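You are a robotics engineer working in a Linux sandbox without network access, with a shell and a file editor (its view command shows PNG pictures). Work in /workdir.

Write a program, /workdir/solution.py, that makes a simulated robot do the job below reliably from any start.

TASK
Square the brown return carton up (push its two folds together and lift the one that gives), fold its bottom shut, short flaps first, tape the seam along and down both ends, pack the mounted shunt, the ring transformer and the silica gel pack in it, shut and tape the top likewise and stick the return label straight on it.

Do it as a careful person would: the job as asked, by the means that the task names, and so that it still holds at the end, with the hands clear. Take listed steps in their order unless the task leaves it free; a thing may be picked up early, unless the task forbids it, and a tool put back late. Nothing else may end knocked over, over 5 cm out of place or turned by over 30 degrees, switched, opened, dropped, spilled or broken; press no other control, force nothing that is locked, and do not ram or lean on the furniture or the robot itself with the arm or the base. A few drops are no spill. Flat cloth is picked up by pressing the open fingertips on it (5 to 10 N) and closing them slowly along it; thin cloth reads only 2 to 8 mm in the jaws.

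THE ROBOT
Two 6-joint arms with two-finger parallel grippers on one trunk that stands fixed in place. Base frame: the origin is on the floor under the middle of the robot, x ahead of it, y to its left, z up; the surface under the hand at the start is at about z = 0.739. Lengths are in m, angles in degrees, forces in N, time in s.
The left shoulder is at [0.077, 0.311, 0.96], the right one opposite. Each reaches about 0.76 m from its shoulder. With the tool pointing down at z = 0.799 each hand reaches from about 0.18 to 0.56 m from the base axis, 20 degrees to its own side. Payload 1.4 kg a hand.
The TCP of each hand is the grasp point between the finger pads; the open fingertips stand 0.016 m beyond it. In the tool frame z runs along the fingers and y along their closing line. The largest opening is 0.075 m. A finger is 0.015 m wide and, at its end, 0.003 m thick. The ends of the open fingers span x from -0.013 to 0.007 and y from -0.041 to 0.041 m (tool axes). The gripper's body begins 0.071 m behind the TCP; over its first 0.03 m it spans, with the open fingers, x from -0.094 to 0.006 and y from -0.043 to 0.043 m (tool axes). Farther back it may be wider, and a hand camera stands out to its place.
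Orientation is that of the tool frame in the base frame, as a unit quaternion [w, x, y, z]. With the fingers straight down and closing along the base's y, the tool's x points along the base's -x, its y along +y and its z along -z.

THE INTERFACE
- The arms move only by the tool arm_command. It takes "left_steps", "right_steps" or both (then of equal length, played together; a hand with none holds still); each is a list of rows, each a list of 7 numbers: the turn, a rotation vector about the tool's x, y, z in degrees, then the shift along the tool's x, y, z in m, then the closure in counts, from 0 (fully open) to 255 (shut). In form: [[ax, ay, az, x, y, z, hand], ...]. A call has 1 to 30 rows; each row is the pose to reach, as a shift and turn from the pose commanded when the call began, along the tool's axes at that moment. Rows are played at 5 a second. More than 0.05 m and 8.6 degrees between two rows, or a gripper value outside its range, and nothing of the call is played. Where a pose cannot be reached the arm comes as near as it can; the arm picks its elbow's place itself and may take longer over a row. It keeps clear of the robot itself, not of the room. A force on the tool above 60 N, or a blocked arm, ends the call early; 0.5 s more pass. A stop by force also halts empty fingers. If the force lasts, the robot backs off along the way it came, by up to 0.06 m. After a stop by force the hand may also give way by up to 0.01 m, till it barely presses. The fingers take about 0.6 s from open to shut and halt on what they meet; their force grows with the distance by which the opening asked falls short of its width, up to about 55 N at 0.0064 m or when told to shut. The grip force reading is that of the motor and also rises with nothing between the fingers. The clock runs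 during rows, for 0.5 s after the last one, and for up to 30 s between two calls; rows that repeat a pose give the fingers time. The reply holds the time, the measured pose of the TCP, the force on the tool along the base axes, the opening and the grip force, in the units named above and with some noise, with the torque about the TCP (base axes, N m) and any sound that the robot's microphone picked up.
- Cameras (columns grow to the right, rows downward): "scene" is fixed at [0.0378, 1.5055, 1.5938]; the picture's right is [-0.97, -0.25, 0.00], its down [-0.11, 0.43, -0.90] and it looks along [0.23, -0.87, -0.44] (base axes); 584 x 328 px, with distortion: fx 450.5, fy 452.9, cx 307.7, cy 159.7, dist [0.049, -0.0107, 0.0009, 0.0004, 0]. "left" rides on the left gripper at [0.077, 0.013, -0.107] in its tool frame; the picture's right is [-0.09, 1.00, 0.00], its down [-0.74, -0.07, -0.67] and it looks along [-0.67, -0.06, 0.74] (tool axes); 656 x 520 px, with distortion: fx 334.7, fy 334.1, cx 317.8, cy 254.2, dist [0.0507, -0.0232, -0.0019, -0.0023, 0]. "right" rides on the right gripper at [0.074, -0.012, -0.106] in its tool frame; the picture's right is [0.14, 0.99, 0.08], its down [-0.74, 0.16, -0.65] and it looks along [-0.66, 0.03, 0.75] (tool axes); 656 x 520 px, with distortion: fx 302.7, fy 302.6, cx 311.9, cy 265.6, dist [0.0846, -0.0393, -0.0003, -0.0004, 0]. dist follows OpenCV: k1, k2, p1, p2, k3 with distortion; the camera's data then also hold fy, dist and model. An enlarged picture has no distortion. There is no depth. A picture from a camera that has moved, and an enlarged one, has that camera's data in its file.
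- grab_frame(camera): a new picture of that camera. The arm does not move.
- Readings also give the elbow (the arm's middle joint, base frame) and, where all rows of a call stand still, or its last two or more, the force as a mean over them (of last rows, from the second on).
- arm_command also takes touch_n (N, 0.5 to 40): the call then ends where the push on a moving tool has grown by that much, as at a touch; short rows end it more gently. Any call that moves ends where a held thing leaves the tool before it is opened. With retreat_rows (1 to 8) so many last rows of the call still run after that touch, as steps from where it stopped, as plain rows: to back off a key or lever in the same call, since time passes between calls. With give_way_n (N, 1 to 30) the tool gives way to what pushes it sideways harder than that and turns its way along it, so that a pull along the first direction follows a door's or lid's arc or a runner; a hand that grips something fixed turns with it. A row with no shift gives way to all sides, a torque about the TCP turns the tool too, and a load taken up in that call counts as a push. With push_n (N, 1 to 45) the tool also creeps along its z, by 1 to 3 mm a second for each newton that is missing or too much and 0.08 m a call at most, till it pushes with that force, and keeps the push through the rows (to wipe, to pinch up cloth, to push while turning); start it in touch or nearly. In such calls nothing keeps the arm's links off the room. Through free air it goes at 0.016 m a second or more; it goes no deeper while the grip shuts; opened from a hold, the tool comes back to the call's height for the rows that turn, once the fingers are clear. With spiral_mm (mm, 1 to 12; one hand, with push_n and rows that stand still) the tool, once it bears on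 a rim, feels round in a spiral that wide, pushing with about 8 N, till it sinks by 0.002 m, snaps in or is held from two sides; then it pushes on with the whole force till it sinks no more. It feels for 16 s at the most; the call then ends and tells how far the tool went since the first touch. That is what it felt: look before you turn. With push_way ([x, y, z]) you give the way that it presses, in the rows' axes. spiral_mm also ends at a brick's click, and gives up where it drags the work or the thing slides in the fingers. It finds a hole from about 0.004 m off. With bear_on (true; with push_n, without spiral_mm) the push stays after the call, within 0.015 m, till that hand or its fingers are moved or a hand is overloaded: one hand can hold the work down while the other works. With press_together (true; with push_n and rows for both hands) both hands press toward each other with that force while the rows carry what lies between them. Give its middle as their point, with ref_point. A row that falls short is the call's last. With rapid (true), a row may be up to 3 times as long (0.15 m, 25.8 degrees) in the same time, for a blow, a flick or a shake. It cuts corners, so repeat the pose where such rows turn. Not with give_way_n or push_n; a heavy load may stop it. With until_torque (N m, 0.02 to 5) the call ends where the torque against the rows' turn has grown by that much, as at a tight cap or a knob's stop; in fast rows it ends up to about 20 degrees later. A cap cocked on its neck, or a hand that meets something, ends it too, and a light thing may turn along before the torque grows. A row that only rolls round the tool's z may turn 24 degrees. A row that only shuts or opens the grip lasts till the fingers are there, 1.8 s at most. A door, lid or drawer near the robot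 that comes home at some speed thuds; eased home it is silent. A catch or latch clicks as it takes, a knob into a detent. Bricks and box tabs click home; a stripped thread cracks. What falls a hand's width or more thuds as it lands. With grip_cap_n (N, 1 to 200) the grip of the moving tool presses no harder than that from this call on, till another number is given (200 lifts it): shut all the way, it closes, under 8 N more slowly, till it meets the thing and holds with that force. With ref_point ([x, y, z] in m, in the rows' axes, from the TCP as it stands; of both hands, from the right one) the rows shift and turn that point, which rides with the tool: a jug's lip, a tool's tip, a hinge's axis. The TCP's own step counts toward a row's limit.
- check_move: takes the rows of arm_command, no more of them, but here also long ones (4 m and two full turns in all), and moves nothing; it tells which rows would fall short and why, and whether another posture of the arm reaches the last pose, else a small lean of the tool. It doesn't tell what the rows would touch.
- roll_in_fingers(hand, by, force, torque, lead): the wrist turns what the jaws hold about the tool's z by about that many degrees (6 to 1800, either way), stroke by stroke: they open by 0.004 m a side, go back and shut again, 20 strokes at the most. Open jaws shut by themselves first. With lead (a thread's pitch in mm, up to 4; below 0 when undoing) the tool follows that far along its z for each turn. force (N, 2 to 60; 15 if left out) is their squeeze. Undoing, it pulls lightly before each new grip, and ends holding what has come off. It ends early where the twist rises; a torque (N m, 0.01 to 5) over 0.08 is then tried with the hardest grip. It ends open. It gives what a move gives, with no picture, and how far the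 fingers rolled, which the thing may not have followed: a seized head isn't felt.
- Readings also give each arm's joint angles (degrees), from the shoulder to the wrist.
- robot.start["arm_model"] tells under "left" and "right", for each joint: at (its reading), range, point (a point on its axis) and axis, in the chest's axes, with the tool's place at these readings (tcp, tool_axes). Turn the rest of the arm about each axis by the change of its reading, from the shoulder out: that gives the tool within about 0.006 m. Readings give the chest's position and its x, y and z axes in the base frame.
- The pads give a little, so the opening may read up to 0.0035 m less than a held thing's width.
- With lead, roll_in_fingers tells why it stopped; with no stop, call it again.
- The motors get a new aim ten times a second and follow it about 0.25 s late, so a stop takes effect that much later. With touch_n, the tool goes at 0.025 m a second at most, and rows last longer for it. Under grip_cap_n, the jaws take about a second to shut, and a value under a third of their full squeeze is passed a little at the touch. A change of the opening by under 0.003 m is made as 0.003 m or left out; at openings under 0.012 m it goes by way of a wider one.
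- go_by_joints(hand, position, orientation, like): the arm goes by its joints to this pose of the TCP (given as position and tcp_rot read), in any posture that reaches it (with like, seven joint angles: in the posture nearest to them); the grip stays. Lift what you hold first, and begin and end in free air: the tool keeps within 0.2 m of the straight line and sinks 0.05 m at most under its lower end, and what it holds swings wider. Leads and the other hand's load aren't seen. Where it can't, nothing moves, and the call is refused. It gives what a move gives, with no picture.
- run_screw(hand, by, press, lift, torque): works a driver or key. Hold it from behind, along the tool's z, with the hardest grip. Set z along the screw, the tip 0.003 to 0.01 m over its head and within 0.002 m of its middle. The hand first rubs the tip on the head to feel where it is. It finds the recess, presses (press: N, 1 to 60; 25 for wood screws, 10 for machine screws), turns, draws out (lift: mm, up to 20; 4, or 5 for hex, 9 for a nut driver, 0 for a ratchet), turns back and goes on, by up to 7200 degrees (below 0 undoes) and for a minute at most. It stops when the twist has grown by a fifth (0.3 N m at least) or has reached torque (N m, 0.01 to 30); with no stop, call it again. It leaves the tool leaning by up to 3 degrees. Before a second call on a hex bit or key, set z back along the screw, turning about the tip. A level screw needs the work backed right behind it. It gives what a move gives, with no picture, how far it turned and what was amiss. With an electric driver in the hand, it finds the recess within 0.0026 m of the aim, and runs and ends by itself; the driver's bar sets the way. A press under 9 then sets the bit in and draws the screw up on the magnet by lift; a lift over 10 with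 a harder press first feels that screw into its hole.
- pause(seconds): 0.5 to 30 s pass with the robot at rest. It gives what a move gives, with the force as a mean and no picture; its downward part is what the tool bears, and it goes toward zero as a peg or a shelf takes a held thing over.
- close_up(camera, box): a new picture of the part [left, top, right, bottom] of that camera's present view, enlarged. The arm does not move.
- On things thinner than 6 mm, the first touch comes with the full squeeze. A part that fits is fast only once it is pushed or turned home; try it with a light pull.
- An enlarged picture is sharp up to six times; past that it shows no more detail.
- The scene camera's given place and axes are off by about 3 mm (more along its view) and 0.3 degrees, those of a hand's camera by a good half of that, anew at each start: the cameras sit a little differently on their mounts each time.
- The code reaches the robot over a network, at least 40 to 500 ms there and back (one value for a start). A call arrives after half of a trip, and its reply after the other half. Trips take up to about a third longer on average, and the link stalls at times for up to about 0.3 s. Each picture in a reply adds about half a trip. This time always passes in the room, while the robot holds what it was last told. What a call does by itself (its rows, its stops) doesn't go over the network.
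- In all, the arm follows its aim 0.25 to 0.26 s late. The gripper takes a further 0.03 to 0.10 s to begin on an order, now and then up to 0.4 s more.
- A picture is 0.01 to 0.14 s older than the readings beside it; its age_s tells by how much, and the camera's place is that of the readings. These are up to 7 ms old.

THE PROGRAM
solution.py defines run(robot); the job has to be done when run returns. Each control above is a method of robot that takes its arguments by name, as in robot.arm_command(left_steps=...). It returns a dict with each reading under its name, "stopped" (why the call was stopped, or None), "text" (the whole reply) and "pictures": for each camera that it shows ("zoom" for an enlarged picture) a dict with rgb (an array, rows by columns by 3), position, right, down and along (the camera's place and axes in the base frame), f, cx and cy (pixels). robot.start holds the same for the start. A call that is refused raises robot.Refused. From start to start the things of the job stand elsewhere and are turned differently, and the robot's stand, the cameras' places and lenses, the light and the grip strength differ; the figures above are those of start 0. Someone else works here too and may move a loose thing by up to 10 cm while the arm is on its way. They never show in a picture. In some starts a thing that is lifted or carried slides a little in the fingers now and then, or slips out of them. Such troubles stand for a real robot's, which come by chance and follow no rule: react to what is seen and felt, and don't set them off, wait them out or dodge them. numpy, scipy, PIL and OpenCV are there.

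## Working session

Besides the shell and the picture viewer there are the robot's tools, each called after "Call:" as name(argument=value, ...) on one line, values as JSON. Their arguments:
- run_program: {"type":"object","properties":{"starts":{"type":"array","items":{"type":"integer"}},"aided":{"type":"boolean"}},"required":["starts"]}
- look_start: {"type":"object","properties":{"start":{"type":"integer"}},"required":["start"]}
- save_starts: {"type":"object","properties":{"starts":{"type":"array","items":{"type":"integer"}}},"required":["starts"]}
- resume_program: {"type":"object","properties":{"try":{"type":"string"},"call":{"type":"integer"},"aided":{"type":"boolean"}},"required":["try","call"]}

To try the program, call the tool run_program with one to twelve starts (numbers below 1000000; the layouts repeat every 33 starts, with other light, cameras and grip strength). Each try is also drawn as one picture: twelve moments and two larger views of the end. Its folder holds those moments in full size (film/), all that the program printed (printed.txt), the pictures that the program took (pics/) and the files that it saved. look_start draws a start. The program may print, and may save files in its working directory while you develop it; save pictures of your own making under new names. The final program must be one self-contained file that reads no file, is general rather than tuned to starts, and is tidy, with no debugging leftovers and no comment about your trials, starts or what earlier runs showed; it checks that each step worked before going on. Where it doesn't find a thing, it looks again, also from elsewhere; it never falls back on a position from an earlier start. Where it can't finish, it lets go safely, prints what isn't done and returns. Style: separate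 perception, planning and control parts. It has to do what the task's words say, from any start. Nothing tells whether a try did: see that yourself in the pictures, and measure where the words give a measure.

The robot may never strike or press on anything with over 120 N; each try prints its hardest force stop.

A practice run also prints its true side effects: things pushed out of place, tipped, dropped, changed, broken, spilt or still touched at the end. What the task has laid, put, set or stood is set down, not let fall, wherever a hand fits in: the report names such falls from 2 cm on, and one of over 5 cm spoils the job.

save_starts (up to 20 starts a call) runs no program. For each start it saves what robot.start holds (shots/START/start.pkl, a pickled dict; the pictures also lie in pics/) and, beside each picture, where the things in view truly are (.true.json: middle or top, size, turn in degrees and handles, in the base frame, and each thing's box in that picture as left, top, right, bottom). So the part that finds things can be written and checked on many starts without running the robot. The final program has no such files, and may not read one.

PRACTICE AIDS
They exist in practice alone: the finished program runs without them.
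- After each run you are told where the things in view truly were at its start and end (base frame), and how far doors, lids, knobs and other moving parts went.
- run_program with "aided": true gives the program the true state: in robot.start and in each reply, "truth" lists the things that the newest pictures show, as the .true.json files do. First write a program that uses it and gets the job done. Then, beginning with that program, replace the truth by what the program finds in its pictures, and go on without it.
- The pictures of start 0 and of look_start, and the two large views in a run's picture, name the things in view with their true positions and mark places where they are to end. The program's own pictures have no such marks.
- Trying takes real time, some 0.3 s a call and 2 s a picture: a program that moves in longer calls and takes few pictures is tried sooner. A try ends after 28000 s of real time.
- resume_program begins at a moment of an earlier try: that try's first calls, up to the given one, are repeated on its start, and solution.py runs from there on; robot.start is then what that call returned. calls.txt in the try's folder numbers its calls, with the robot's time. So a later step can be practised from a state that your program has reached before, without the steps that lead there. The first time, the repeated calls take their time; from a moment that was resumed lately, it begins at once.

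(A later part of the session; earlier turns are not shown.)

```bash
cd /workdir && cat src/j_carton.py
```

```text
# ======================================================================== control: working on the carton

CARTON_WEIGHT = 1.3


def approach(cell, hand, pose, opening):
    """Bring a hand to the carton with its fingers this far apart."""
    cell.bot.grip(hand, closure(opening))
    cell.travel(hand, pose)
    cell.check_carton(hand)


def drag_carton(cell, place, turn, force):
    bot, ways = cell.bot, plan_drag(cell, place, turn, force)
    for hand, way in ways.items():
        approach(cell, hand, way[0].pose, 0)
    for hand, way in ways.items():
        bot.settle(hand, way[1].pose, 0.001)
    for first, last, pace in ((2, 4, 0.004), (4, 8, 0.008), (8, 11, 0.008)):
        bot.move({hand: way[first:last] for hand, way in ways.items()}, pace=pace)
    cell.expect(cell.carton.moved(cell.carton.slide(place, turn)))


def lay_flat_ready(cell):
    """Make room, and slide the flat carton to where both hands can square it."""
    target = plan_flat_place(cell)
    for _ in range(5):
        carton = cell.carton
        ready = norm(carton.middle - target.middle) < 0.025 and carton.pose.angle_to(target.pose) < 10 and squaring_margin(cell, carton) > 5
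        clear_zone(cell, flat_zone(carton, carton if ready else target) + work_zone(cell))
        if ready:
            return
        turn = wrap(heading(target.pose.R[:, 0]) - heading(carton.pose.R[:, 0]))
        share = min(1, 50 / max(abs(turn), 1))
        drag_carton(cell, carton.middle + share * (target.middle - carton.middle), share * turn, 4.0)
    raise Failure('the flat carton does not slide into place')


def pin_down(bot, stop, inward, force=11.0):
    """The left fingertip feels for the table, then gets on to the ledge by which the lower flap stands out, and bears on it."""
    def height_at(pose):
        bot.go('left', Step(pose, force=-0.6 * force * Z), pace=0.003, hold=2)
        return bot['left'].pose(TIP)[2]

    rise, depth = 0.0065, 0.02
    bot.settle('left', stop + rise * Z)
    table = height_at(stop)
    if table < stop(TIP)[2] - 0.008:
        table = stop(TIP)[2]
    for _ in range(3):
        bot.go('left', Step(bot['left'].goal, force=0 * Z), bot['left'].goal + rise * Z, stop + rise * Z, pace=0.004)
        bot.settle('left', within=0.001)
        bot.go('left', stop + rise * Z + depth * inward, pace=0.003)
        step = height_at(stop + CARD * Z + (depth + 0.008) * inward) - table
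        if 0.4 * CARD < step < 1.65 * CARD:
            bot['left'].bearing = True
            bot.go('left', Step(bot['left'].goal, force=-force * Z))
            return
        rise, depth = (rise + 0.0015, depth + 0.008) if step < CARD else (rise - 0.002, depth)
    raise Failure('the fingertip does not find the lower flap')


def open_walls(cell):
    """The left fingertip stops the carton while the right one pushes the far fold toward it and lifts it."""
    bot, carton = cell.bot, cell.carton
    stop, lifter = plan_squaring(carton)
    inward, lifted = carton.pose.R[:, 1], (carton.opening - 8) * (carton.opening > 20)
    entry = lifter + WIDTH * carton.pose.R @ [cosd(lifted) - 1, 0, sind(lifted)]
    for hand, pose, opening in (('right', entry, FULL_OPENING), ('left', stop, 0)):
        bot[hand].carry(point=TIP)
        approach(cell, hand, pose + 0.04 * Z, opening)
    pin_down(bot, stop, inward)
    pinned, cell.doubts = bot['left'].pose(TIP), [Carton(carton.pose, opening) for opening in (30, 60, 85)]
    bot.go('right', entry, pace=0.006)
    bot.settle('right')
    for angles, pace, hold in (([1.3], .003, 2), (range(5, 21, 3), .004, 0), (range(23, 63, 3), .008, 0), (range(65, 141, 3), .009, 12)):
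        if norm((bot['left'].pose(TIP) - pinned) / [0.02, 0.02, 0.002]) > 1:
            bot.go('right', *fold_arc(carton, lifter, np.maximum(np.linspace(angles[0], 2, 8), lifted)), entry, pace=0.008)
            raise Failure('the carton slides away')
        bot.go('right', *fold_arc(carton, lifter, np.maximum(angles, lifted)), pace=pace, hold=hold)
    bot.go('right', *fold_arc(carton, lifter, range(137, 66, -4)), pace=0.012)
    bot.go('left', Step(bot['left'].goal, force=0 * Z))
    bot['left'].bearing = False
    bot.move({'left': [bot['left'].goal - 0.04 * inward + 0.03 * Z], 'right': [bot['right'].goal + 0.02 * (Z + carton.pose.R[:, 0])]})
    cell.expect(cell.doubts[-1])


def needs_squaring(cell):
    """Tell whether the carton's walls lean too far, and it lies where the hands can open them."""
    carton = cell.carton
    return carton.opening < 65 and carton.pose.R[2, 2] > 0.9 and squaring_margin(cell, carton) > 0


def square_up(cell):
    if cell.carton.opening < 20:
        lay_flat_ready(cell)
    if needs_squaring(cell):
        open_walls(cell)
    if cell.carton.opening < 20 or needs_squaring(cell):
        raise Failure('the carton did not open')


def pinch(cell, hand, way, opening):
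    """Take a flap between the fingers. If they find none, they go back the way they came."""
    approach(cell, hand, way[0], opening)
    cell.bot.go(hand, way[1], pace=0.009)
    if not 0.3 * CARD < cell.bot.grip(hand, SHUT) < 2 * CARD:
        cell.bot.grip(hand, closure(max(opening, cell.bot[hand].opening + 0.015)))
        cell.bot.go(hand, way[0])
        raise Failure('the fingers missed the flap')


def lead_by_flaps(cell, ways, after, weight):
    """Pinch flaps, follow a way with each while bearing a weight, and let go. That should leave the carton as `after`."""
    bot, middle = cell.bot, cell.carton.middle
    cell.rest(*(hand for hand in HANDS if hand not in ways))
    for hand, way in ways.items():
        pinch(cell, hand, way, 0.042)
        bot[hand].carry(weight=weight / len(ways), middle=way[1].local(middle) * (len(ways) == 1 and weight > 0))
    cell.doubts = [after]
    bot.move({hand: way[2:-2] for hand, way in ways.items()}, pace=0.012, hold=6)
    bot.move({hand: [way[-2]] for hand, way in ways.items()}, pace=0.006)
    for hand in ways:
        bot[hand].carry()
    bot.move({hand: [way[-2]] for hand, way in ways.items()})
    for hand, way in ways.items():
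        bot.grip(hand, closure(0.032))
        bot.go(hand, way[-1])
    cell.expect(after)


def tip_over(cell, force=5.0):
    bot, before = cell.bot, cell.carton
    plans, left, motion = plan_tip_over(cell, force)
    for hand, (way, pad) in plans.items():
        bot[hand].carry(point=pad)
        approach(cell, hand, way[0], FULL_OPENING)
    for hand, (way, _) in plans.items():
        bot.settle(hand, way[1] + 0.005 * SIDE[hand] * left)
    cell.doubts = [before.moved(motion).resting(cell.table)]
    for stages, share, pace in (([1], 0, .01), ([1], 1, .01), ([2], 1, .008), ([3, 4, 5, 6], 1, .012), ([7], 1, .006), ([7, 8], 0, .015)):
        bot.move({hand: [Step(way[k], force=-SIDE[hand] * share * force * left + 0.5 * Z * (1 < k < 5)) for k in stages]
                  for hand, (way, _) in plans.items()}, pace=pace)
    cell.expect(cell.doubts[0])


def set_up(cell, end, yaw):
    """Stand the carton on the work spot, with this end up and its seam at this heading."""
    place = cell.spot + SHIFTS[yaw]
    for _ in range(5):
        carton = cell.carton
        for arm in cell.bot.arms.values():
            arm.carry()
        if needs_squaring(cell):
            open_walls(cell)
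        elif carton.upper_end is None:
            lead_by_flaps(cell, *plan_stand_up(cell, end, place, (yaw, yaw - 10, yaw + 15, yaw + 30, yaw + 45, yaw + 60)), CARTON_WEIGHT)
        elif carton.upper_end != end:
            tip_over(cell)
        elif norm((carton.middle - place)[:2] * [1, 0.6 if yaw == ACROSS else 1]) > 0.027 or abs(wrap(heading(carton.pose.R[:, 0]) - yaw, 180)) > 6:
            lead_by_flaps(cell, *plan_turn(cell, place, yaw), CARTON_WEIGHT + sum(BUILDS[name].weight for name in cell.packed))
        else:
            return
    raise Failure('the carton does not stand where it should')


def bend(cell, hand, push, force):
    """Fold a flap with as much force as it turns out to need, crease it and let it come back. The other hand holds against."""
    bot, arm, holder = cell.bot, cell.bot[hand], cell.bot[OTHER[hand]]
    arm.carry(point=TIP)
    start = push.stages()[1][0]
    approach(cell, hand, start.pose, FULL_OPENING * (1 - start.grip / SHUT))
    held_at, held_goal, aim = holder.pose(TIP), holder.goal, push.first + 15

    def go(*rows):
        steps = [push.step(*row) for row in rows]
        bot.move({hand: steps, holder.hand: [Step(held_goal, force=-step.force * [1, 1, 0]) for step in steps]}, pace=0.008)

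    go((push.first,), (push.first + 3, 2.0, push.first), (aim, 0.8 * force, push.first + 5))
    for _ in range(20):
        angle, radius = push.read(arm, (holder.pose(TIP) - held_at) * [1, 1, 0])
        if angle > push.last - 7 or radius < 0.025 or force >= (16 if angle < 120 else 9):
            break
        force = float(np.clip(force + 0.13 * (aim - angle), 2, 16))
        aim = min(angle + 17, push.last)
        go(((angle + aim) / 2, force, angle), (aim, force, (angle + aim) / 2))
    bot.pause(4.0)
    go(*[(a, share * force, a) for a, share in zip(np.linspace(1, 0.55, 6) * aim, (.7, .5, .35, .2, 0, 0))])
    bot.go(hand, arm.goal + 0.03 * Z)


def fold_short_flaps(cell, end):
    """One hand holds the near long flap while the other folds; first the flap whose push squares the walls.

    Walls that can still give are locked beforehand, by a crease in that flap."""
    for _ in range(6):
        set_up(cell, end, ACROSS)
        carton = cell.carton
        first = (carton.side(-X, (0, 2)) + (1 if carton.opening < 90 else 3)) % 4
        sides = [side for side in (first, 4 - first) if carton.upper_flaps()[side] < 70]
        if not sides:
            return
        if carton.can_shear() and carton.upper_flaps()[1::2].max() < 18:
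            lead_by_flaps(cell, *plan_creasing(cell, first), -2.0)
            continue
        hand, push, way = plan_short_flap(cell, sides[0])
        pinch(cell, OTHER[hand], way, 0.04)
        cell.bot[OTHER[hand]].carry(point=way[1].local(push.hinge + 0.04 * Z))
        bend(cell, hand, push, 5.0)
        cell.bot[OTHER[hand]].carry()
        cell.bot.grip(OTHER[hand], closure(0.035))
        cell.bot.go(OTHER[hand], way[0])
        cell.expect(Carton(carton.pose, 88, carton.folded(sides[:1], 88).flaps))
    raise Failure('the short flaps do not stay folded')


def fold_long_flaps(cell, end):
    """One hand backs the opposite wall while the other folds; first the far flap.

    A push on an upright flap would tip the empty carton, so there the flap is creased beforehand."""
    for _ in range(7):
        if cell.carton.upper_end != end or cell.carton.standing_sides():
            set_up(cell, end, ASLANT)
        carton = cell.carton
        far = carton.side(X + Y, (0, 2))
        sides = [side for side in (far, 2 - far) if carton.upper_flaps()[side] < 42]
        if not sides:
            return
        if not cell.packed and carton.upper_flaps()[sides[0]] < 10:
            lead_by_flaps(cell, *plan_creasing(cell, sides[0]), -5.0)
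            continue
        hand, push, way = plan_long_flap(cell, sides[0])
        approach(cell, OTHER[hand], way[0], LONG_FLAP_OPENINGS[OTHER[hand]])
        cell.bot.settle(OTHER[hand], way[1])
        bend(cell, hand, push, 6.0)
        cell.bot.go(OTHER[hand], Step(way[1], force=0 * Z), way[0])
        cell.expect(carton.folded(sides[:1], 52))
    raise Failure('the long flaps do not stay folded')


def hold_shut(cell, force=15.0):
    bot = cell.bot
    opening = np.clip(WIDTH + 0.03 - 2 * FLAP * sind(cell.carton.upper_flaps()[::2].min()), 0.06, FULL_OPENING)
    bot['left'].carry(point=TIP)
    way = plan_hold(cell, opening, force)
    approach(cell, 'left', way[0], opening)
    bot.settle('left')
    for pose, share in ((way[1], 0.3), (way[2], 0.7), (way[2], 1)):
        bot.go('left', Step(pose, force=-share * force * Z), pace=0.006)
    if bot['left'].pose.p[2] > way[2].p[2] + 0.015:
        raise Failure('the flaps do not go down')
    cell.carton, cell.doubts = cell.carton.folded(range(4), 90), [cell.carton]


class Taping:
    """Guides the gun's roller in the seam's frame, while the left hand holds against its push."""

    def __init__(self, cell, gun):
        self.cell, self.bot, self.gun = cell, cell.bot, gun
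        self.seam, self.offset, self.force = seam_of(cell.carton), np.zeros(3), 0.0

    def roller(self):
        return self.seam.local(self.bot['right'].pose(self.bot['right'].point))

    def roll(self, x, z, tilt, way=np.zeros(3), tries=3):
        """Go to a place, pressing one way; with more than one try, correct what is left across that way."""
        left, free = self.bot['left'], way == 0
        force = self.force * self.seam.R @ way
        for _ in range(tries):
            ways = {'right': [Step(self.seam * (gun_at(x, z, tilt) + self.offset * free) * self.gun.grip, force=force)]}
            if norm((left.force + force)[:2]) > 0.1:
                ways['left'] = [Step(left.goal, force=left.force * Z - force * [1, 1, 0])]
            self.bot.move(ways, pace=0.005)
            error = ([x, 0, z] - self.roller()) * free
            if norm(error) < 0.004 or tries == 1:
                break
            self.offset = np.clip(self.offset + 0.7 * error, -0.02, 0.02)
        check_hold(self.cell, self.gun)

    def press(self, x, z, tilt, way):
        """Press harder and harder till the tape is heard to come off the roll."""
        for self.force in (5.0, 6.5, 8.0):
            self.roll(x, z, tilt, way, 1)
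            if 'rip' in self.bot.sounds:
                break
        self.force += 1

    def round_edge(self, *places):
        """The roller eases off and goes round an edge in the air."""
        self.roll(*places[0], tries=1)
        self.offset = np.zeros(3)
        for place in places[1:]:
            self.roll(*place, tries=3 if place is places[-1] else 1)
        self.bot.sounds = ''

    def up_the_wall(self):
        """Where the roller meets the wall also shows how far the carton slid as its flaps were pressed down."""
        self.cell.travel('right', self.seam * gun_at(-.165, -.05, 0) * self.gun.grip)
        self.roll(-.143, -TAPE_DOWN, 0)
        self.bot.sounds, self.force = '', 5.0
        self.roll(-.125, -TAPE_DOWN, 0, X, 1)
        slid = Pose(np.clip(self.roller()[0] + 0.122, -0.025, 0.015) * self.seam.R[:, 0])
        self.seam, self.cell.carton = slid * self.seam, self.cell.carton.moved(slid)
        self.press(-.125, -TAPE_DOWN, 0, X)
        self.roll(-.125, -.014, 0, X)
        if 'rip' not in self.bot.sounds:
            raise Failure('no tape comes off the roll')
        self.round_edge((-.126, -.014, 0), (-.132, .018, 0), (-.1, .016, 0))
        self.press(-.1, .011, 0, -Z)
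        self.roll(-.04, .011, 0, -Z, 1)

    def along_the_seam(self):
        """The height at which the roller bears also shows how far the gun has slid in the fingers."""
        self.roll(.06, .011, 20, -Z)
        self.roll(.096, .011, 20, -Z)
        self.seam += np.clip(self.roller()[2] - 0.0125, -0.015, 0.015) * Z

    def down_the_wall(self):
        self.round_edge((.096, .012, 20), (.11, .022, FAR_TILT), (.136, .018, FAR_TILT), (.132, -.016, FAR_TILT))
        self.press(.125, -.016, FAR_TILT, -X)
        self.roll(.125, -TAPE_DOWN, FAR_TILT, -X)

    def cut(self):
        self.bot.sounds = ''
        for tilt in (41, 36, 31, 26, 21):
            self.roll(.125, -TAPE_DOWN, tilt, -X, 1)
            if 'snap' in self.bot.sounds:
                break
        self.roll(.125, -TAPE_DOWN, 36, tries=1)
        self.roll(.15, -.05, 40, tries=1)


def lift_off(cell, hand, shift):
    cell.bot.go(hand, Step(cell.bot[hand].goal, force=0 * Z), cell.bot[hand].goal + shift)


def steady(cell, pose, force=13.0):
    """The left fingertip holds the carton down."""
    cell.travel('left', pose + 0.04 * Z)
    cell.bot.go('left', pose + 0.005 * Z)
    cell.bot.settle('left')
    cell.bot.go('left', Step(pose, force=-3 * Z), Step(pose, force=-force * Z))


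def is_taped(cell):
    """Tell whether the flaps are shut and no bare stretch shows along the seam or down its ends."""
    views = cell.see_carton()
    seam, along = seam_of(cell.carton), np.linspace(-1, 1, 12)
    stretches = [('right', vectors(0.1 * along, 0, 0.001), Z)]
    stretches += [(hand, vectors(s * (LENGTH / 2 + CARD), 0, 0.018 * along - 0.032), [s, 0, 0.6]) for hand, s in SIDE.items()]
    for hand, points, way in stretches:
        share = taped_share(views, cell.carton, seam(points), seam.R[:, 1])
        for _ in range(2):
            if share is None or share < 0.7:
                views.append(cell.watch(hand, seam(points[-1]), 0.27, seam.R @ way))
                share = taped_share(views, cell.carton, seam(points), seam.R[:, 1])
        if share is not None and share < 0.7:
            return False
    return cell.carton.upper_flaps().min() > 75


def tape_seam(cell):
    if cell.carton.upper_flaps().min() > 75 and is_taped(cell):
        return
    bot, gun = cell.bot, cell.things[GUN]
    grips = Grips(gun)
    fetch(cell, gun, grips, taping_scores(grips))
    cell.rest('right')
    hold_shut(cell)
    taping = Taping(cell, gun)
    taping.up_the_wall()
    steadying = plan_steady(cell, taping.seam, gun.grip, 13.0)
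    lift_off(cell, 'left', taping.seam.R @ [0.04, 0, 0.04])
    bot.grip('left', SHUT)
    cell.rest('left')
    taping.along_the_seam()
    steady(cell, steadying)
    taping.down_the_wall()
    taping.cut()
    lift_off(cell, 'left', 0.04 * Z)
    cell.rest('left')
    put(cell, gun, plan_putting(cell, gun))
    if not is_taped(cell):
        raise Failure('the tape does not cover the seam')
```

```bash
cd /workdir && cat src/f_plans.py | head -330
```

```text
# ======================================================================== planning: the moves of the job

DOWN = frame(-Z, x=-X)
ACROSS, ASLANT, PACKING = -90.0, -28.0, -126.0
SHIFTS = {ACROSS: np.zeros(3), ASLANT: np.array([0.03, -0.04, 0]), PACKING: np.array([-0.005, 0.03, 0])}
LABEL_LANE = Boxes.between([-.06, -.2, -.075], [.06, 0, 0])


def tips(points, R, sink=0.003):
    """Tool poses whose fingertips reach a little beyond these points."""
    return Pose(points, R) * Pose(sink * Z - TIP)


def best_of(plans, what):
    """Of several (options, ...) the one with the best way."""
    plan = max(plans, key=lambda p: p[0].score[0])
    if plan[0].margins[0, 0] < -3:
        raise Failure('no arm can ' + what)
    return plan


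def best_pair(options, enough=0.03):
    """For each hand the rank of the way that goes best with the other hand's."""
    _, right, left = options['right'].beside(options['left'], enough)
    return {'left': left, 'right': right}


class Grips:
    """The tool poses with which a thing can be taken. Askew jaws turn it as they close, to the pose `held`.

    The first `square` grips are not askew; the others repeat these in the same order."""

    def __init__(self, thing):
        build = thing.build
        self.askew, lean, side, turn, shift = grid((0, -15, 15, -30, 30), range(-45, 31, 5), (0, 180), build.turns, build.shifts)
        spot = build.spot * thing.scale + vectors(shift, 0, 0.007 * np.abs(sind(lean)))
        self.held, self.taken = (tips(spot, rot(Z, side + turn + a) @ rot(Y, -lean) @ frame(-Z, x=X), 0) for a in (0, self.askew))
        self.opening, self.square = min(thing.width() + 0.035, FULL_OPENING), (self.askew == 0).sum()
        self.cost = np.abs(self.askew) / 20 + np.abs(lean) / 100 + np.abs(turn - turn.mean()) / 100 + 10 * np.abs(shift)
        self.possible = thing.width() / cosd(self.askew) + 0.03 * np.abs(sind(self.askew)) < self.opening - 0.008
        self.possible &= (self.askew == 0) | (len(build.turns) == 1)
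        for poses, opening in ((self.taken, self.opening), (self.held, thing.width())):
            balls = gripper_balls(opening)
            self.possible &= (build.boxes[1:].distance(poses[:, None](balls[:, :3]) / thing.scale) - balls[:, 3]).min(1) > -0.003


def reach_options(cell, thing, poses, opening, cost=0.0):
    """Ways straight down to tool poses at the table."""
    return Options(cell.bot[thing.hand], Pose.row([poses + 0.07 * Z, poses]), cell.room(thing.name, 'table'),
                   cell.table_box(), cost, opening, bare=0.03, keep=60, least=3)


def grip_scores(cell, thing, grips):
    """How good each grip is where the thing lies now."""
    scores = reach_options(cell, thing, thing.pose * grips.taken, grips.opening, grips.cost).scores
    return np.where(grips.possible & (scores + grips.cost > 2), scores, -np.inf)


def upright_scores(grips):
    return np.where(grips.possible & (grips.askew == 0) & (grips.held.R[:, 2, 2] < -0.9), 5 - grips.cost, -np.inf)


def work_zone(cell):
    """The room that the carton needs while it is stood up, turned and tipped."""
    return sum((Boxes(cell.spot + 0.02 * X, rot(Z, yaw), [.17, .075, .3]) for yaw in (0, 45, 90, 135)),
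               Boxes(cell.spot + SHIFTS[ASLANT], rot(Z, ASLANT), [.19, .1, .3]))


def gaps_round(thing, places, boxes):
    balls = thing.balls()
    return (boxes.distance(places[:, None](balls[:, :3])) - balls[:, 3]).min(1)


def free_places(cell, thing, zone):
    """Places within reach where a thing would lie free and outside a zone, and the gaps round it there."""
    spots = np.transpose(grid(np.arange(0.06, 0.46, 0.025), np.arange(-0.55, 0.54, 0.025), range(0, 360, 15)))
    for _ in range(3):
        places = cell.desk * Pose(spots * [1, 1, 0] + LOOKS[thing.name].level * Z, rot(Z, spots[:, 2]))
        near = (norm((places.p - arm_base(thing.hand))[:, :2]) < 0.62) & (spots[:, 0] > 0.055) & (np.abs(spots[:, 1]) < 0.555)
        spots, places = spots[near], places[near]
        gap = gaps_round(thing, places, cell.room(thing.name, 'table') + zone)
        if (gap > 0.008).sum() > 300:
            break
        spots = np.vstack(spots[np.argsort(-gap)[:300]] + cell.rng.uniform(-1, 1, (12, 300, 3)) * [0.015, 0.015, 8])
    return places[gap > 0.008], gap[gap > 0.008]


def plan_parking(cell, thing, grips, now, wanted, zone):
    """A grip for now and a free place outside a zone from where one of the wanted grips can follow."""
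    arm, (places, gap) = cell.bot[thing.hand], free_places(cell, thing, zone)
    if not len(gap) or not np.isfinite(wanted.max()):
        raise Failure('there is no free place for the ' + thing.name)
    spare = gaps_round(thing, places, work_zone(cell) + LABEL_LANE.at(cell.things[LABEL].pose))

    def best_grips(scores):
        some = np.flatnonzero(np.isfinite(scores))
        some = some[np.argsort(-scores[some])]
        some = some[np.sort(np.unique(some % grips.square, return_index=True)[1])[:40]]
        margin = joint_margin(arm.model.joints(places[:, None] * grips.held[some] + 0.03 * Z))
        total = scores[some] + 2 * merit(margin, 25)
        return some[total.argmax(1)], total.max(1)

    (first, a), (second, b) = best_grips(now), best_grips(wanted)
    score = a + b + merit(gap, 0.04) + 2 * ramp(spare, -0.02, 0.01) - 2 * norm(places.p - thing.pose.p)
    few = np.argsort(-score)[:900]
    score = score[few] + sum(reach_options(cell, thing, places[few] * grips.held[k[few]], grips.opening).scores
                             for k in (first, second))
    if not np.isfinite(score.max()):
        raise Failure('the %s cannot be set down within reach' % thing.name)
    return first[few[score.argmax()]], places[few[score.argmax()]]


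def plan_putting(cell, thing):
    """A free place for a thing that is held."""
    grips = Grips(thing)
    same = np.where(norm(grips.held.p - thing.grip.p) + norm(grips.held.R - thing.grip.R).sum(1) < 1e-6, 0, -np.inf)
    return plan_parking(cell, thing, grips, same, same, work_zone(cell))[1]


def plan_return(cell, thing, grips):
    """How well each grip can lay a thing back about where it was found, and the place for each."""
    x, y, turn = grid((0, -.02, .02), (0, -.02, .02), (0, -18, 18))
    places = Pose(thing.home.p + vectors(x, y, 0), rot(Z, turn) @ thing.home.R)
    scores = np.array([grip_scores(cell, Thing(thing.name, place), grips)
                       - 100 * in_zone(Thing(thing.name, place), cell.room(thing.name, 'table')) for place in places])
    scores = np.where((grips.askew == 0) & (scores > -50), scores - (np.hypot(x, y) / 0.02 + np.abs(turn) / 18)[:, None], -np.inf)
    if not np.isfinite(scores.max()):
        raise Failure('the place of the %s cannot be reached' % thing.name)
    return np.resize(scores.max(0)[:grips.square], len(grips.cost)), places[np.resize(scores.argmax(0)[:grips.square], len(grips.cost))]


def plan_retreat(cell, hand):
    """A pose a little way off from where a hand is, with as much room as can be had."""
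    arm = cell.bot[hand]
    poses = arm.pose + 0.05 * unit(vectors(*grid((-1, 0, 1), (-1, 0, 1), (0.01, 1, 2))) - arm.pose.R[:, 2])
    q = arm.model.joints(poses)
    return poses[np.argmax(cell.space(hand).clearance(q) + np.minimum(joint_margin(q), 0))]


def plan_pull(cell, thing, force, hook):
    """A way to draw a far thing nearer, and the fingers' opening.

    The upper finger's pad bears on its top while the lower finger stays in front of it; or both hook over its far edge."""
    box, balls, drop = thing.boxes(), thing.balls(), 0.008 if hook else LOOKS[thing.name].top - 0.005
    veer, drift, lean, finger = grid(range(-30, 31, 10), (-30, 0, 30), range(35, 71, 5), (1, -1))
    facing = rot(Z, heading(box.C[0] - arm_base(thing.hand)) + veer)
    x, y, _ = np.moveaxis((thing.pose(balls[:, :3]) - box.C[0]) @ facing, 2, 0)
    chord = np.sqrt(np.maximum((balls[:, 3] + 0.005) ** 2 - y ** 2, 0))
    if hook:
        ahead, opening = ((x + chord) * (chord > 0)).max(1) + drop / cosd(lean), np.zeros(len(lean))
    else:
        ahead, opening = ((x - chord + 0.006) * (chord > 0)).min(1), drop / sind(lean)
    shift = -0.1 * (facing @ rot(Z, drift))[..., 0]
    pose = Pose(box.C[0] + (box.H[0, 2] - drop) * Z + ahead[:, None] * facing[..., 0],
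                facing @ rot(Y, -lean) @ frame(-Z, y=X) @ rot(Z, 90 - 90 * finger)) * Pose(np.outer(finger * opening / 2, Y) - TIP)
    ways = Pose.row([pose + 0.015 * Z - 0.04 * pose.R[..., 2], pose + 0.003 * Z, pose + shift, pose + 1.2 * shift + 0.04 * Z])
    free = (cell.room(thing.name, 'table') + cell.off_table()).distance(box.C[0] + np.linspace(0.5 * shift, shift, 3)).min(0)
    cell.bot[thing.hand].carry(point=TIP)
    options = Options(cell.bot[thing.hand], ways, cell.room(thing.name, 'table'), cell.table_box(),
                      lean / 30 + np.abs(drift) / 60 - 2 * merit(free, 0.08), 0.03, np.outer([0, 1, 1, 0], -force * Z), bare=0.03)
    return best_of([(options,)], 'reach the ' + thing.name)[0].ways[0], opening[options.index[0]]


def squaring_margin(cell, carton):
    """Degrees and millimetres that the arms have to spare for squaring the carton where it lies."""
    stop, lifter = plan_squaring(carton)
    room, margins = cell.fixed + cell.things[LABEL].boxes(), []
    for hand, way, opening in (('left', [stop, stop + 0.04 * Z], 0),
                               ('right', [lifter + 0.04 * Z, lifter] + fold_arc(carton, lifter, (2, 20, 50, 100, 140)), FULL_OPENING)):
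        model = cell.bot[hand].model
        q = model.joints(way)
        margins += [joint_margin(q).min(), 1e3 * Space(model, gripper_balls(opening), room, None).clearance(q).min() - 2]
    return min(margins)


def plan_flat_place(cell):
    """The flat carton where both hands can square it, with as little as possible in the way."""
    carton, plans = cell.carton, []
    for x, y, yaw in zip(*grid((-0.02, 0, 0.02), np.arange(0.03, 0.19, 0.03), range(-110, -69, 5))):
        target = Carton(Pose([cell.lying_spot[0] + x, y, carton.pose.p[2]], rot(Z, yaw)))
        zone = flat_zone(carton, target)
        cost = norm(target.middle - carton.middle) / 0.1 + carton.pose.angle_to(target.pose) / 40
        cost += sum((5 if t.name == LABEL else 1) * in_zone(t, zone) for t in cell.things.values())
        rim = target.panels.corners()
        cost += 100 * max(0, 0.005 - cell.desk.local(rim)[..., 0].min()) + 100 * max(0, 0.02 - cell.fixed.distance(rim).min())
        cost += 200 * max(0, 0.018 - cell.desk.local(plan_squaring(target)[0](TIP))[0])
        plans.append((cost - 5 * merit(squaring_margin(cell, target), 12), target))
    return min(plans, key=lambda p: p[0])[1]


def flat_zone(carton, target):
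    """What the flat carton sweeps on its way, and the room for the hands that square it."""
    turn = wrap(heading(target.pose.R[:, 0]) - heading(carton.pose.R[:, 0]))
    sheet = Boxes.between([-.11, -.13, -.01], [.26, .13, .1]).at(carton.pose)
    hands = Boxes.between([.26, -.08, -.01], [.385, .08, .1]) + Boxes.between([-.03, -.2, -.01], [.07, -.13, .1])
    return sum((sheet.at(carton.slide(carton.middle + s * (target.middle - carton.middle), s * turn))
                for s in np.linspace(0, 1, 9)), hands.at(target.pose))


def in_zone(thing, zone):
    balls = thing.balls()
    return (zone.distance(thing.pose(balls[:, :3])) - balls[:, 3]).min() < 0.002


def plan_drag(cell, place, turn, force):
    """Two fingertips take the flat or shut carton between them by opposite sides and slide it. Gives their steps."""
    carton, plans = cell.carton, []
    corners = carton.panels.corners().reshape(-1, 3)
    middle = np.array([*carton.middle[:2], max(corners[:, 2].max() - 0.018, cell.table + 0.003)])
    shares, squeezes = (0, 0, 0, 0, .25, .5, .75, 1, 1, 1, 1), (0, 0, 0, 1, 1, 1, 1, 1, 0, 0, 0)
    motions = [carton.slide(middle + s * (place - middle), s * turn) for s in shares]
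    lean, spin = grid(range(-20, 21, 10), range(-90, 91, 30))
    for yaw, offset in itertools.product((0, 90), (0, -.5, .5, -.75, .75)):
        left = rot(Z, yaw) @ carton.pose.R[:, 0]
        left *= np.sign(motions[5].R[1] @ left)
        across, options, forces = np.cross(Z, left), {}, {}
        for hand in HANDS:
            inward = -SIDE[hand] * left
            point = middle + offset * np.ptp(corners @ across) / 2 * across - (np.ptp(corners @ left) / 2 + 0.004) * inward
            tip = tips(point + np.outer(0.006 * np.abs(sind(lean)), Z), rot(inward, lean) @ frame(-Z, x=inward) @ rot(Z, spin), 0)
            entry = [tip - 0.012 * inward + 0.04 * Z, tip - 0.012 * inward]
            ways = Pose.row([m * pose for m, pose in zip(motions, entry + [tip] * 7 + entry[::-1])])
            forces[hand] = np.array([s * force * m.R @ inward for m, s in zip(motions, squeezes)])
            cell.bot[hand].carry(point=TIP)
            options[hand] = Options(cell.bot[hand], ways, cell.room('carton', 'table'), forces=forces[hand], keep=12,
                                    cost=np.abs(lean) / 40 + abs(offset) * (2 if cell.packed else 0.3))
        plans.append((options, forces))
    options, forces = max(plans, key=lambda plan: plan[0]['right'].beside(plan[0]['left'], 0.03)[0])
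    return {hand: [Step(options[hand].ways[rank][k], force=f) for k, f in enumerate(forces[hand])]
            for hand, rank in best_pair(options).items()}


def plan_squaring(carton):
    """The left fingertip on the table before the ledge of the lower flap, and the right one before the fold that gives.

    It takes that fold on the ledge's side, or the whole carton would tilt up."""
    pose = carton.pose
    stop = pose * tips([-.005, -.144, -.0005], frame(cosd(59) * Y - sind(59) * Z, x=-X), 0)
    axes = frame(-cosd(32) * X - sind(32) * Z, x=-Y)
    return stop, pose * tips([.27, -.055, .003], axes, 0) * Pose(np.sign(axes[2, 1]) * FULL_OPENING / 2 * Y)


def fold_arc(carton, lifter, angles):
    """The finger reaches under the fold, deepest at first, and goes round with it. The wrist swings clear of the other hand."""
    tip = min((lifter(TIP + s * FULL_OPENING / 2 * Y) for s in (-1, 1)), key=lambda point: point[2])
    return [lifter.turned(rot(Z, 14 * ramp(a, 60, 130)), tip)
            + carton.pose.R @ [WIDTH * (cosd(a) - 1) - 0.013 - 0.008 * ramp(a, 60, 20), 0, WIDTH * (sind(a) - sind(2))]
            for a in angles]


def plan_stand_up(cell, end, place, yaws):
    """A pinch on the uppermost flap of the lying carton that rolls this end to the top."""
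    carton, panels, plans = cell.carton, cell.carton.panels, []
    flap = 4 + 4 * end + panels.C[4 + 4 * end:8 + 4 * end, 2].argmax()
    inward = carton.pose.R[:, 1] * (1 - 2 * end)
    start = Pose(carton.middle, frame(Z, x=inward))
    local, shares = panels.at(start.inverse()), np.linspace(0, 1, 8)
    spin, dip, slant, along = grid((0, 180), (0, 10, 20), range(-60, 61, 15), (-.05, -.03, 0, .03, .05))
    pinches = [Pose(local.C[flap] + vectors(-.018, along, 0),
                    rot(Z, slant) @ rot(Y, dip * max(0, 1 - 3 * s)) @ frame(X, y=Z) @ rot(Z, spin)) for s in shares]
    for hand, yaw in itertools.product(HANDS, yaws):
        turn = wrap(yaw - heading(inward) - 90 * (flap % 2 == 0), 180)
        way = [carton.slide(start.p + s * (place - start.p), turn * s * s) * start * Pose(R=rot(Y, 90 * s)) for s in shares]
        way = [w + (cell.table + 0.015 * (0 < s < 1) - local.at(w).corners()[..., 2].min()) * Z for w, s in zip(way, shares)]
        tool = [w * pinch for w, pinch in zip(way, pinches)]
        cost = dip / 60 + np.abs(slant) / 240 + 8 * np.abs(along) + abs(yaw - yaws[0]) / 100
        options = Options(cell.bot[hand], Pose.row([tool[0] - 0.045 * inward] + tool + [tool[-1] + 0.045 * Z]),
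                          cell.room('carton'), [local[np.arange(12) != flap].at(w) for w in way[:1] + way + way[-1:]], cost, 0.04, bare=0)
        plans.append((options, hand, way[-1] * start.inverse()))
    options, hand, motion = best_of(plans, 'stand the carton up')
    return {hand: options.ways[0]}, carton.moved(motion)


def flap_pinches(carton, side, alongs):
    """Tool poses that pinch a standing flap from above, their lean and place along it, and the other panels."""
    flap = 4 + 4 * carton.upper_end + side
    up = carton.panels.R[flap, :, 1] * (2 * carton.upper_end - 1)
    right = np.cross(Z, carton.outward(side))
    spin, lean, along = grid((0, 180), range(-60, 61, 10), alongs)
    across = np.cross(up, right)
    poses = Pose(carton.panels.C[flap] + 0.018 * up + np.outer(along, right), rot(across, lean) @ frame(-up, y=across) @ rot(Z, spin))
    return poses, lean, along, carton.panels[np.arange(12) != flap]


def plan_turn(cell, place, yaw):
    """Pinches on standing long flaps that lift the carton to a place and heading.

    The packed carton takes both hands. They spread its flaps a little, and go only half the way of a wide turn."""
    carton, options = cell.carton, {}
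    turn = wrap(yaw - heading(carton.pose.R[:, 0]), 180)
    shares = np.linspace(0, 0.5 if cell.packed and abs(turn) > 48 else 1, 5)
    motions = [carton.slide(carton.middle + s * (place - carton.middle), s * turn) for s in shares]
    for hand, side in itertools.product(HANDS, carton.standing_sides()):
        spread = carton.folded([side], 0.5 * carton.upper_flaps()[side] - 6) if cell.packed else carton
        pinch, lean, along, others = flap_pinches(spread, side, (-.06, -.03, 0, .03, .06))
        ways = Pose.row([pinch + 0.045 * Z, pinch] + [m * pinch + 0.02 * Z for m in motions] + [motions[-1] * pinch + z * Z for z in (0, 0.045)])
        options[hand, side] = Options(cell.bot[hand], ways, cell.room('carton'), [others] * 2 + [others.at(m) for m in motions + motions[-1:] * 2],
                                      np.abs(lean) / 200 + (10 if cell.packed else 3) * np.abs(along), 0.04, bare=0)
    if cell.packed and len(options) == 4:
        pair = max(({'left': options['left', side], 'right': options['right', 2 - side]} for side in (0, 2)),
                   key=lambda pair: pair['right'].beside(pair['left'], 0.03)[0])
        return {hand: pair[hand].ways[rank] for hand, rank in best_pair(pair).items()}, carton.moved(motions[-1])
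    best, hand = best_of([(some, hand) for (hand, _), some in options.items()], 'turn the carton')
    return {hand: best.ways[0]}, carton.moved(motions[-1])


def plan_creasing(cell, side):
    """A pinch that bends a flap till it stays leaning inward. On a short flap it also squares the walls."""
    carton = cell.carton
    square, angles = (carton.sheared(92), (15, 35, 55, 29)) if side % 2 else (carton, (15, 30, 45, 20))
    states = [carton, carton.folded([side], 12)] + [square.folded([side], angle) for angle in angles]
    poses, leans, alongs, others = zip(*(flap_pinches(state, side, (-.035, -.02, 0, .02, .035)) for state in states))
    away = cosd(angles[-1]) * Z - sind(angles[-1]) * square.outward(side)
    ways = Pose.row([poses[0] + 0.045 * Z, *poses, poses[-1] + 0.045 * away])
    cost = np.abs(leans[0]) / 100 + 3 * np.abs(alongs[0])
    best, hand = best_of([(Options(cell.bot[hand], ways, cell.room('carton'), [others[0], *others, others[-1]], cost,
                                   0.035 if side % 2 else CARD, bare=0), hand) for hand in HANDS], 'crease the flap')
    return {hand: best.ways[0]}, states[-1].sheared(85) if side % 2 else states[-1]


class Push:
    """Fingertips that fold one of the upper flaps inward, as far as `last` degrees.

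    While the flap is still steep, one of them stands farther off by `spread`, which keeps the walls square.
    A short flap that takes much force is also pushed aside, which frees its corner from the wall."""

    def __init__(self, carton, side, last, opening, spread=np.zeros(3), run_up=0.03):
        self.hinge, self.out = carton.panels.C[side] + HALF_HEIGHT[side % 2] * Z, carton.outward(side)
        self.first, self.last, self.opening, self.spread = carton.upper_flaps()[side], last, opening, spread
        self.inset = 0 if side % 2 else 0.012
```

```bash
cd /workdir && sed -n '331,600p' src/f_plans.py
```

```text
        self.aside = 0.45 * carton.outward(side - 1) if side % 2 and carton.can_shear() and not spread.any() else np.zeros(3)
        if opening:
            spin, *self.leans, tilt = grid((0, 180), range(-10, 61, 5), range(-25, 50, 5), [0])
        else:
            spin, *self.leans, tilt = grid(range(0, 360, 30), range(0, 51, 10), range(0, 41, 10), range(-45, 46, 15))
        self.axes = rot(self.out, tilt) @ frame(-Z, x=self.out) @ rot(Z, spin)
        self.carton, self.side, self.run_up = carton, side, run_up

    def normal(self, angle):
        return sind(angle) * Z + cosd(angle) * self.out

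    def step(self, angle, force=0.0, force_angle=0.0, gap=0.006):
        point = self.hinge + (0.06 - self.inset * angle / 90) * self.normal(angle + 90) + gap * self.normal(angle)
        lean, spread = self.leans[0] + (self.leans[1] - self.leans[0]) * angle / self.last, self.spread * ramp(angle, 60, 20)
        return Step(tips(point + spread / 3, rot(np.cross(Z, self.out), lean) @ self.axes), closure(self.opening + norm(spread)),
                    max(force - 4, 0) * self.aside - force * self.normal(force_angle))

    def stages(self):
        angles = np.linspace(self.first, self.last, 6)
        return [self.first, *angles], [self.step(self.first, gap=self.run_up)] + [self.step(a, 6.5, a) for a in angles]

    def options(self, cell, hand):
        angles, steps = self.stages()
        cell.bot[hand].carry(point=TIP)
        return Options(cell.bot[hand], Pose.row([s.pose for s in steps]), cell.room('carton'),
                       [self.carton.folded([self.side], a).panels for a in angles], np.abs(np.subtract(*self.leans)) / 200,
                       self.opening + norm(self.spread), np.array([s.force for s in steps]))

    def choose(self, index):
        self.axes, self.leans = self.axes[index], [lean[index] for lean in self.leans]

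    def read(self, arm, drift):
        """The flap's angle, and how far from its hinge the fingertips are."""
        line = arm.pose(TIP - 0.003 * Z) - self.hinge - drift
        inward, up = -line @ self.out, line[2]
        radius = max(np.hypot(inward, up), 0.01)
        return wrap(np.degrees(np.arctan2(inward, up) + np.arcsin(0.006 / radius)) - 90) + 90, radius


def plan_short_flap(cell, side):
    """The hand that folds a short flap, its push, and the other hand's pinch on the near long flap."""
    carton = cell.carton
    hand, near = 'left' if carton.outward(side)[1] > 0 else 'right', carton.side(-X, (0, 2))
    push = Push(carton.squared(near), side, 160, 0.045,
                0.03 * carton.outward(near) * (carton.upper_flaps()[4 - side] < 70), 0.03 + 0.11 * abs(cosd(carton.opening)))
    pinch, lean, along, others = flap_pinches(carton.folded([near], -1), near, SIDE[hand] * np.array([.05, .07, .085]))
    options = {hand: push.options(cell, hand), OTHER[hand]: Options(
        cell.bot[OTHER[hand]], Pose.row([pinch + 0.045 * Z] + [pinch] * 6), cell.room('carton'), others,
        np.abs(SIDE[hand] * lean - 45) / 60 - 10 * np.abs(along), 0.04, [-s.force * [1, 1, 0] for s in push.stages()[1]], bare=0)}
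    ranks = best_pair(options)
    push.choose(options[hand].index[ranks[hand]])
    return hand, push, options[OTHER[hand]].ways[ranks[OTHER[hand]]]


LONG_FLAP_OPENINGS = {'left': 0, 'right': FULL_OPENING}


def plan_long_flap(cell, side):
    """The hand that folds a long flap, its push, and the other hand's way to back the opposite wall."""
    carton, out = cell.carton, -cell.carton.outward(side)
    hand = 'left' if out @ carton.lid(ASLANT).R[:, 1] < 0 else 'right'
    push = Push(carton, side, 93, LONG_FLAP_OPENINGS[hand])
    opening, arm = LONG_FLAP_OPENINGS[OTHER[hand]], cell.bot[OTHER[hand]]
    spin, lean, tilt = grid((0, 180), range(10, 71, 5), [0]) if opening else grid(range(0, 360, 30), range(10, 61, 10), range(-45, 46, 15))
    pose = tips(carton.panels.C[2 - side] + (HALF_HEIGHT[0] - 0.012) * Z + 0.005 * out,
                rot(np.cross(Z, out), lean) @ rot(out, tilt) @ frame(-Z, x=out) @ rot(Z, spin))
    arm.carry(point=TIP)
    options = {hand: push.options(cell, hand), arm.hand: Options(
        arm, Pose.row([pose + 0.03 * out] + [pose] * 6), cell.room('carton'), carton.panels,
        np.abs(lean - 35) / 100, opening, [-s.force * [1, 1, 0] for s in push.stages()[1]], bare=0.025)}
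    ranks = best_pair(options)
    push.choose(options[hand].index[ranks[hand]])
    return hand, push, options[arm.hand].ways[ranks[arm.hand]]


def seam_of(carton):
    """The middle of the shut seam, with x the way the tape is laid."""
    return carton.lid(ASLANT + 180) + CARD / 2 * Z


def plan_hold(cell, opening, force):
    """The left fingers come down astride the seam and hold both long flaps."""
    seam = seam_of(cell.carton)
    lean, spin = grid((26, 32, 38), (0, 180))
    ways = Pose.row([seam * tips([0.04, 0, z], rot(Y, lean) @ DOWN @ rot(Z, spin)) for z in (0.078, 0.033, 0.002)])
    options = Options(cell.bot['left'], ways, cell.room('carton'), cost=np.abs(lean - 32) / 30, opening=opening,
                      forces=np.outer([0, .5, 1], -force * Z))
    return best_of([(options,)], 'hold the flaps down')[0].ways[0]


def gun_at(x, z, tilt):
    """The gun in the seam's frame with its roller at a point; at tilt 0 its nose points down."""
    return Pose([x, 0, z], rot(Y, float(tilt)) @ np.column_stack([-Z, -X, Y])) * Pose(-ROLLER)


FAR_TILT, TAPE_DOWN = 48, 0.046


def taping_scores(grips):
    """The gun is held with the hand's camera toward its nose and the fingers leaning a little that way."""
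    lean = np.degrees(np.arcsin(grips.held.R[:, 0, 2]))
    fit = (grips.askew == 0) & (grips.held.R[:, 0, 0] > 0) & (np.abs(lean - 10) < 6)
    return np.where(fit, 5 - np.abs(lean - 10) / 8, -np.inf)


def plan_steady(cell, seam, grip, force):
    """Where the left fingertip holds the carton: on the laid tape, clear of the gun, and not on its slippery narrow edge."""
    stages = [(.098, .012, 20), (.104, .017, 36), (.136, .018, FAR_TILT), (.126, -.016, FAR_TILT), (.126, -TAPE_DOWN, 30)]
    pushes = np.array([[0, 0, -6], [0, 0, 0], [0, 0, 0], [-6, 0, 0], [-6, 0, 0]]) @ seam.R.T
    gun = seam * Pose.row([gun_at(*stage) for stage in stages]) * grip
    x, y, way, dip, spin = grid((-.07, -.055, -.04), (-.008, -.02), range(70, 151, 8), range(25, 56, 5), range(0, 360, 20))
    tip = seam * tips(vectors(x, y, .003), rot(Z, way) @ rot(Y, 90 + dip) @ rot(Z, spin))
    options = {'right': Options(cell.bot['right'], gun[None], cell.room('carton'), opening=0.022, forces=pushes),
               'left': Options(cell.bot['left'], Pose.row([tip + 0.04 * Z] + [tip] * 4), cell.room('carton'), cell.carton.panels,
                               -30 * y - dip / 60 + 2 * ramp(np.abs(tip.R[:, 2, 1]), 0.5, 0.2),
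                               forces=np.outer([0, 1, 1, 1, 1], -force * Z) - pushes * [1, 1, 0], bare=0.02, keep=1200)}
    return tip[options['left'].index[best_pair(options, 0.06)['left']]]


def plan_tip_over(cell, force):
    """Two finger pads take the long walls near a top corner and tip the carton over its far short edge.

    Gives each hand's way and pad, the direction from the right pad to the left one, and the carton's motion."""
    carton = cell.carton
    start = Pose(carton.middle, carton.lid(ASLANT).R)
    local, left = carton.panels.at(start.inverse()), start.R[:, 1]
    shares = np.array([0, 0, .17, .33, .5, .67, .83, 1, 1])
    gaps = np.array([.025, 0, 0, 0, 0, 0, 0, 0, .025])
    edge = np.array([LENGTH / 2 + CARD, 0, cell.table - start.p[2]])
    way = [start * (Pose().turned(rot(Y, 90 * s), edge) - 0.2 * min(1.7 * s, 1) * X) for s in shares]
    tilt, roll, lag, finger = grid((40, 50, 60, 70), range(-100, 21, 10), (0, 15, 30, 45), (1, -1))
    pads, options = TIP + np.outer(finger, Y) * FULL_OPENING / 2, {}
    for hand, s in SIDE.items():
        ways = Pose.row([w * Pose([-.09, s * (.091 + gap), .034], rot(Y, roll + lag * ramp(share, .17, .67) - 90 * share)
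                                  @ rot(X, -s * tilt) @ frame(-Z, y=s * Y) @ rot(Z, 90 - 90 * finger)) * Pose(-pads)
                         for w, gap, share in zip(way, gaps, shares)])
        cell.bot[hand].carry(point=TIP)
        options[hand] = Options(cell.bot[hand], ways, cell.room('carton'), [local.at(w) for w in way], -lag / 150,
                                FULL_OPENING, np.outer(gaps == 0, -s * force * left), bare=0)
    plans = {hand: (options[hand].ways[rank] - 0.012 * SIDE[hand] * left, pads[options[hand].index[rank]])
             for hand, rank in best_pair(options).items()}
    return plans, left, way[-1] * start.inverse()


def carton_walls(cell):
    return cell.carton.panels[[0, 1, 2, 3, 8, 9, 10, 11]]


def carton_floor(cell):
    return cell.carton.lid(ACROSS) - (HALF_HEIGHT[0] + HALF_HEIGHT[1] - CARD / 2) * Z


SLOTS = {SHUNT: (-.035, .05), RING: (.07, -.012), SILICA: (-.015, -.02)}


def raised(cell, hand, pose, height):
    """A tool pose lifted out of the carton. High up it leans away from the arm, which spares the wrist's range."""
    axis = unit(np.cross(cell.carton.middle - arm_base(hand), Z))
    return Pose(pose.p + height * Z, rot(axis, 12 * ramp(height, 0.1, 0.21)) @ pose.R)


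def plan_packing(cell, thing, grips):
    """How well each grip can put a thing into the carton, near its slot and beside the others, and the tool's pose.

    Where the wrist would come down on a flap, the thing is let go just above the floor."""
    floor, balls, slot = carton_floor(cell), thing.balls(), SLOTS[thing.name]
    x, y, hover, lean, roll, yaw = grid(np.linspace(-.025, .025, 11), np.linspace(0, -.024, 7) * np.sign(slot[1]), (0, .009),
                                        range(5, 31, 5), range(0, 25, 6), (0, 180))
    tools = floor * tips(vectors(slot[0] + x, slot[1] + y, thing.build.spot[2] + .006 + hover),
                         rot(X, roll) @ rot(Z, yaw) @ frame(-Z, x=X) @ rot(Y, lean), 0)
    ways = Pose.row([raised(cell, thing.hand, tools, height) for height in (0.21, 0)])
    cost = roll / 36 + 40 * hover + np.abs(y) / (0.008 if thing.name == SHUNT else 0.015)
    options = Options(cell.bot[thing.hand], ways, cell.room('carton', 'table', thing.name),
                      carton_walls(cell), cost, thing.width() + 0.01, keep=len(x) // 15)
    tools = tools[options.index][:, None]
    places = tools * grips.held[:grips.square].inverse()
    rise = floor.p[2] + hover[options.index, None] - places[:, :, None](thing.build.boxes.corners().reshape(-1, 3) * thing.scale)[..., 2].min(2)
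    beside, inside = ((boxes.distance(places[:, :, None](balls[:, :3])) - balls[:, 3]).min(2) for boxes in (cell.contents(), cell.carton.panels[:4]))
    pitch = np.abs(places.R[..., 2] @ floor.R[:, 0])
    scores = options.score[:, None] + 2 * merit(beside + 0.003, 0.012) + np.minimum(inside, 0) / 0.006
    scores -= 10 * pitch + np.abs(floor.local(places.p)[..., 0] - slot[0]) / 0.018
    scores = np.where((pitch < 0.2) & grips.possible[:grips.square] & (options.margins[:, :1] > 3), scores, -np.inf)
    k = np.arange(len(grips.cost)) % grips.square
    best = scores.argmax(0)[k]
    return scores[best, k], tools[best, 0] + np.outer(rise[best, k], Z)


def plan_descent(cell, hand, pose, opening):
    """A way down into the carton that keeps as far from its walls as can be."""
    balls = np.vstack([gripper_balls(opening), cell.bot[hand].load_balls])
    x, y = grid(*[np.linspace(-.036, .036, 25)] * 2)
    way = [pose]
    for height in (0.02, 0.045, 0.075, 0.11, 0.15, 0.21):
        poses = raised(cell, hand, pose, height) + vectors(x, y, 0)
        q = cell.bot[hand].model.joints(poses)
        centres, radii = arm_balls(cell.bot[hand].model, q, balls)
        gap = np.minimum(((carton_walls(cell) + cell.contents()).distance(centres) - radii).min(1), 0.02)
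        way.append(poses[np.argmax(gap + np.minimum(joint_margin(q), 4) - 0.15 * norm((poses.p - way[-1].p)[:, :2]))])
    return way[::-1]


class LabelPlan:
    """A pinch on the label's overhang with which it can be peeled off and laid along one of the top flaps."""

    OPENING = 0.05
    PARTING = ((85, .012, .018, 0), (95, .045, .012, .035), (105, .045, 0, .035), (105, .045, 0, FULL_OPENING),
               (95, .045, .05, FULL_OPENING))

    def __init__(self, cell, label):
        arm = cell.bot[label.hand]
        first, skew, self.dip, self.slant, self.spin, side, turn = grid(
            range(0, 61, 10), range(-30, 31, 15), (35, 45, 55), range(-60, 61, 10), (0, 180), (1, -1), (90, -90))
        self.place = seam_of(cell.carton) * Pose(vectors(0, 0.028 * side, 0), rot(Z, turn))
        self.pinch = label.pose * self.tool(first, 0.011 * sind(first) ** 2, np.minimum(0.014 * sind(first), 0.01), skew)
        self.way_in = np.outer(0.045 - 0.022 * sind(first), label.pose.R[:, 1])
        cost = np.abs(first - 20) / 60 + np.abs(self.slant) / 100 + np.abs(skew) / 40
        cost += 1.5 * np.sum([first > 50, np.abs(skew) > 15, np.abs(self.slant) > 50], 0)
        peel = Options(arm, Pose.row(self.peeling()), cell.room(LABEL), label.boxes(), cost, self.OPENING, keep=len(first))
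        lay = Options(arm, Pose.row(self.laying() + [self.parting(*stage) for stage in self.PARTING]), cell.room('carton'),
                      cell.carton.panels, self.dip / 80, 0.012, keep=len(first))
        scores = peel.scores + lay.scores
        if not np.isfinite(scores.max()):
            raise Failure('the label cannot be taken to the carton')
        for name in ('dip', 'slant', 'spin', 'place', 'pinch', 'way_in'):
            setattr(self, name, getattr(self, name)[scores.argmax()])

    def tool(self, dip, y, z, skew=0.0):
        axes = rot(Z, skew) @ rot(X, -dip) @ rot(Z, self.slant - skew) @ frame(Y, y=Z) @ rot(Z, self.spin)
        return tips(vectors(0, y - 0.043, z), axes, 0)

    def balls(self):
        """Balls that fill the label as it hangs from the fingers, in the tool frame."""
        x, y = grid((-0.022, 0.022), (-0.02, 0.01, 0.04))
        return np.column_stack([self.tool(0.0, 0, 0).local(vectors(x, y, 0)), 0.016 + 0 * x])

    def peeling(self):
        """The fingers come on level, one above the label and one below."""
        return [self.pinch - 0.045 * self.way_in, self.pinch, self.pinch + 0.1 * Z]

    def laying(self):
        """The free end comes down first."""
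        y, z = 0.1 - 0.1 * cosd(self.dip + 10), 0.1 * sind(self.dip + 10)
        return [self.place * self.tool(self.dip, *at) for at in ((y, z + 0.025), (y, z), (0.009, 0.04), (0.002, 0.018))]

    def parting(self, dip, y, z, opening):
        """The finger on the printed side is at this point, while the one on the glue draws off."""
        return self.place * self.tool(float(dip), y, z) * Pose(np.multiply.outer(-cosd(self.spin) * opening / 2, Y))


def plan_dabs(cell, place, force):
    """Fingertip presses along the label, between two poses above its ends."""
    plans = []
    for hand in HANDS:
        lean, way, spin = grid((0, 15, 30), range(0, 360, 60), range(0, 360, 45))
        dabs = [place * tips([0, y, 0.003], rot(Z, way) @ rot(Y, lean) @ rot(Z, spin) @ DOWN) for y in np.linspace(0.048, -0.048, 7)]
        ways = Pose.row([dabs[0] + 0.04 * Z] + dabs + [dabs[-1] + 0.04 * Z])
        plans.append((Options(cell.bot[hand], ways, cell.room('carton'), cost=lean / 50, forces=-force * Z), hand))
    options, hand = best_of(plans, 'press the label on')
    return hand, options.ways[0]
```

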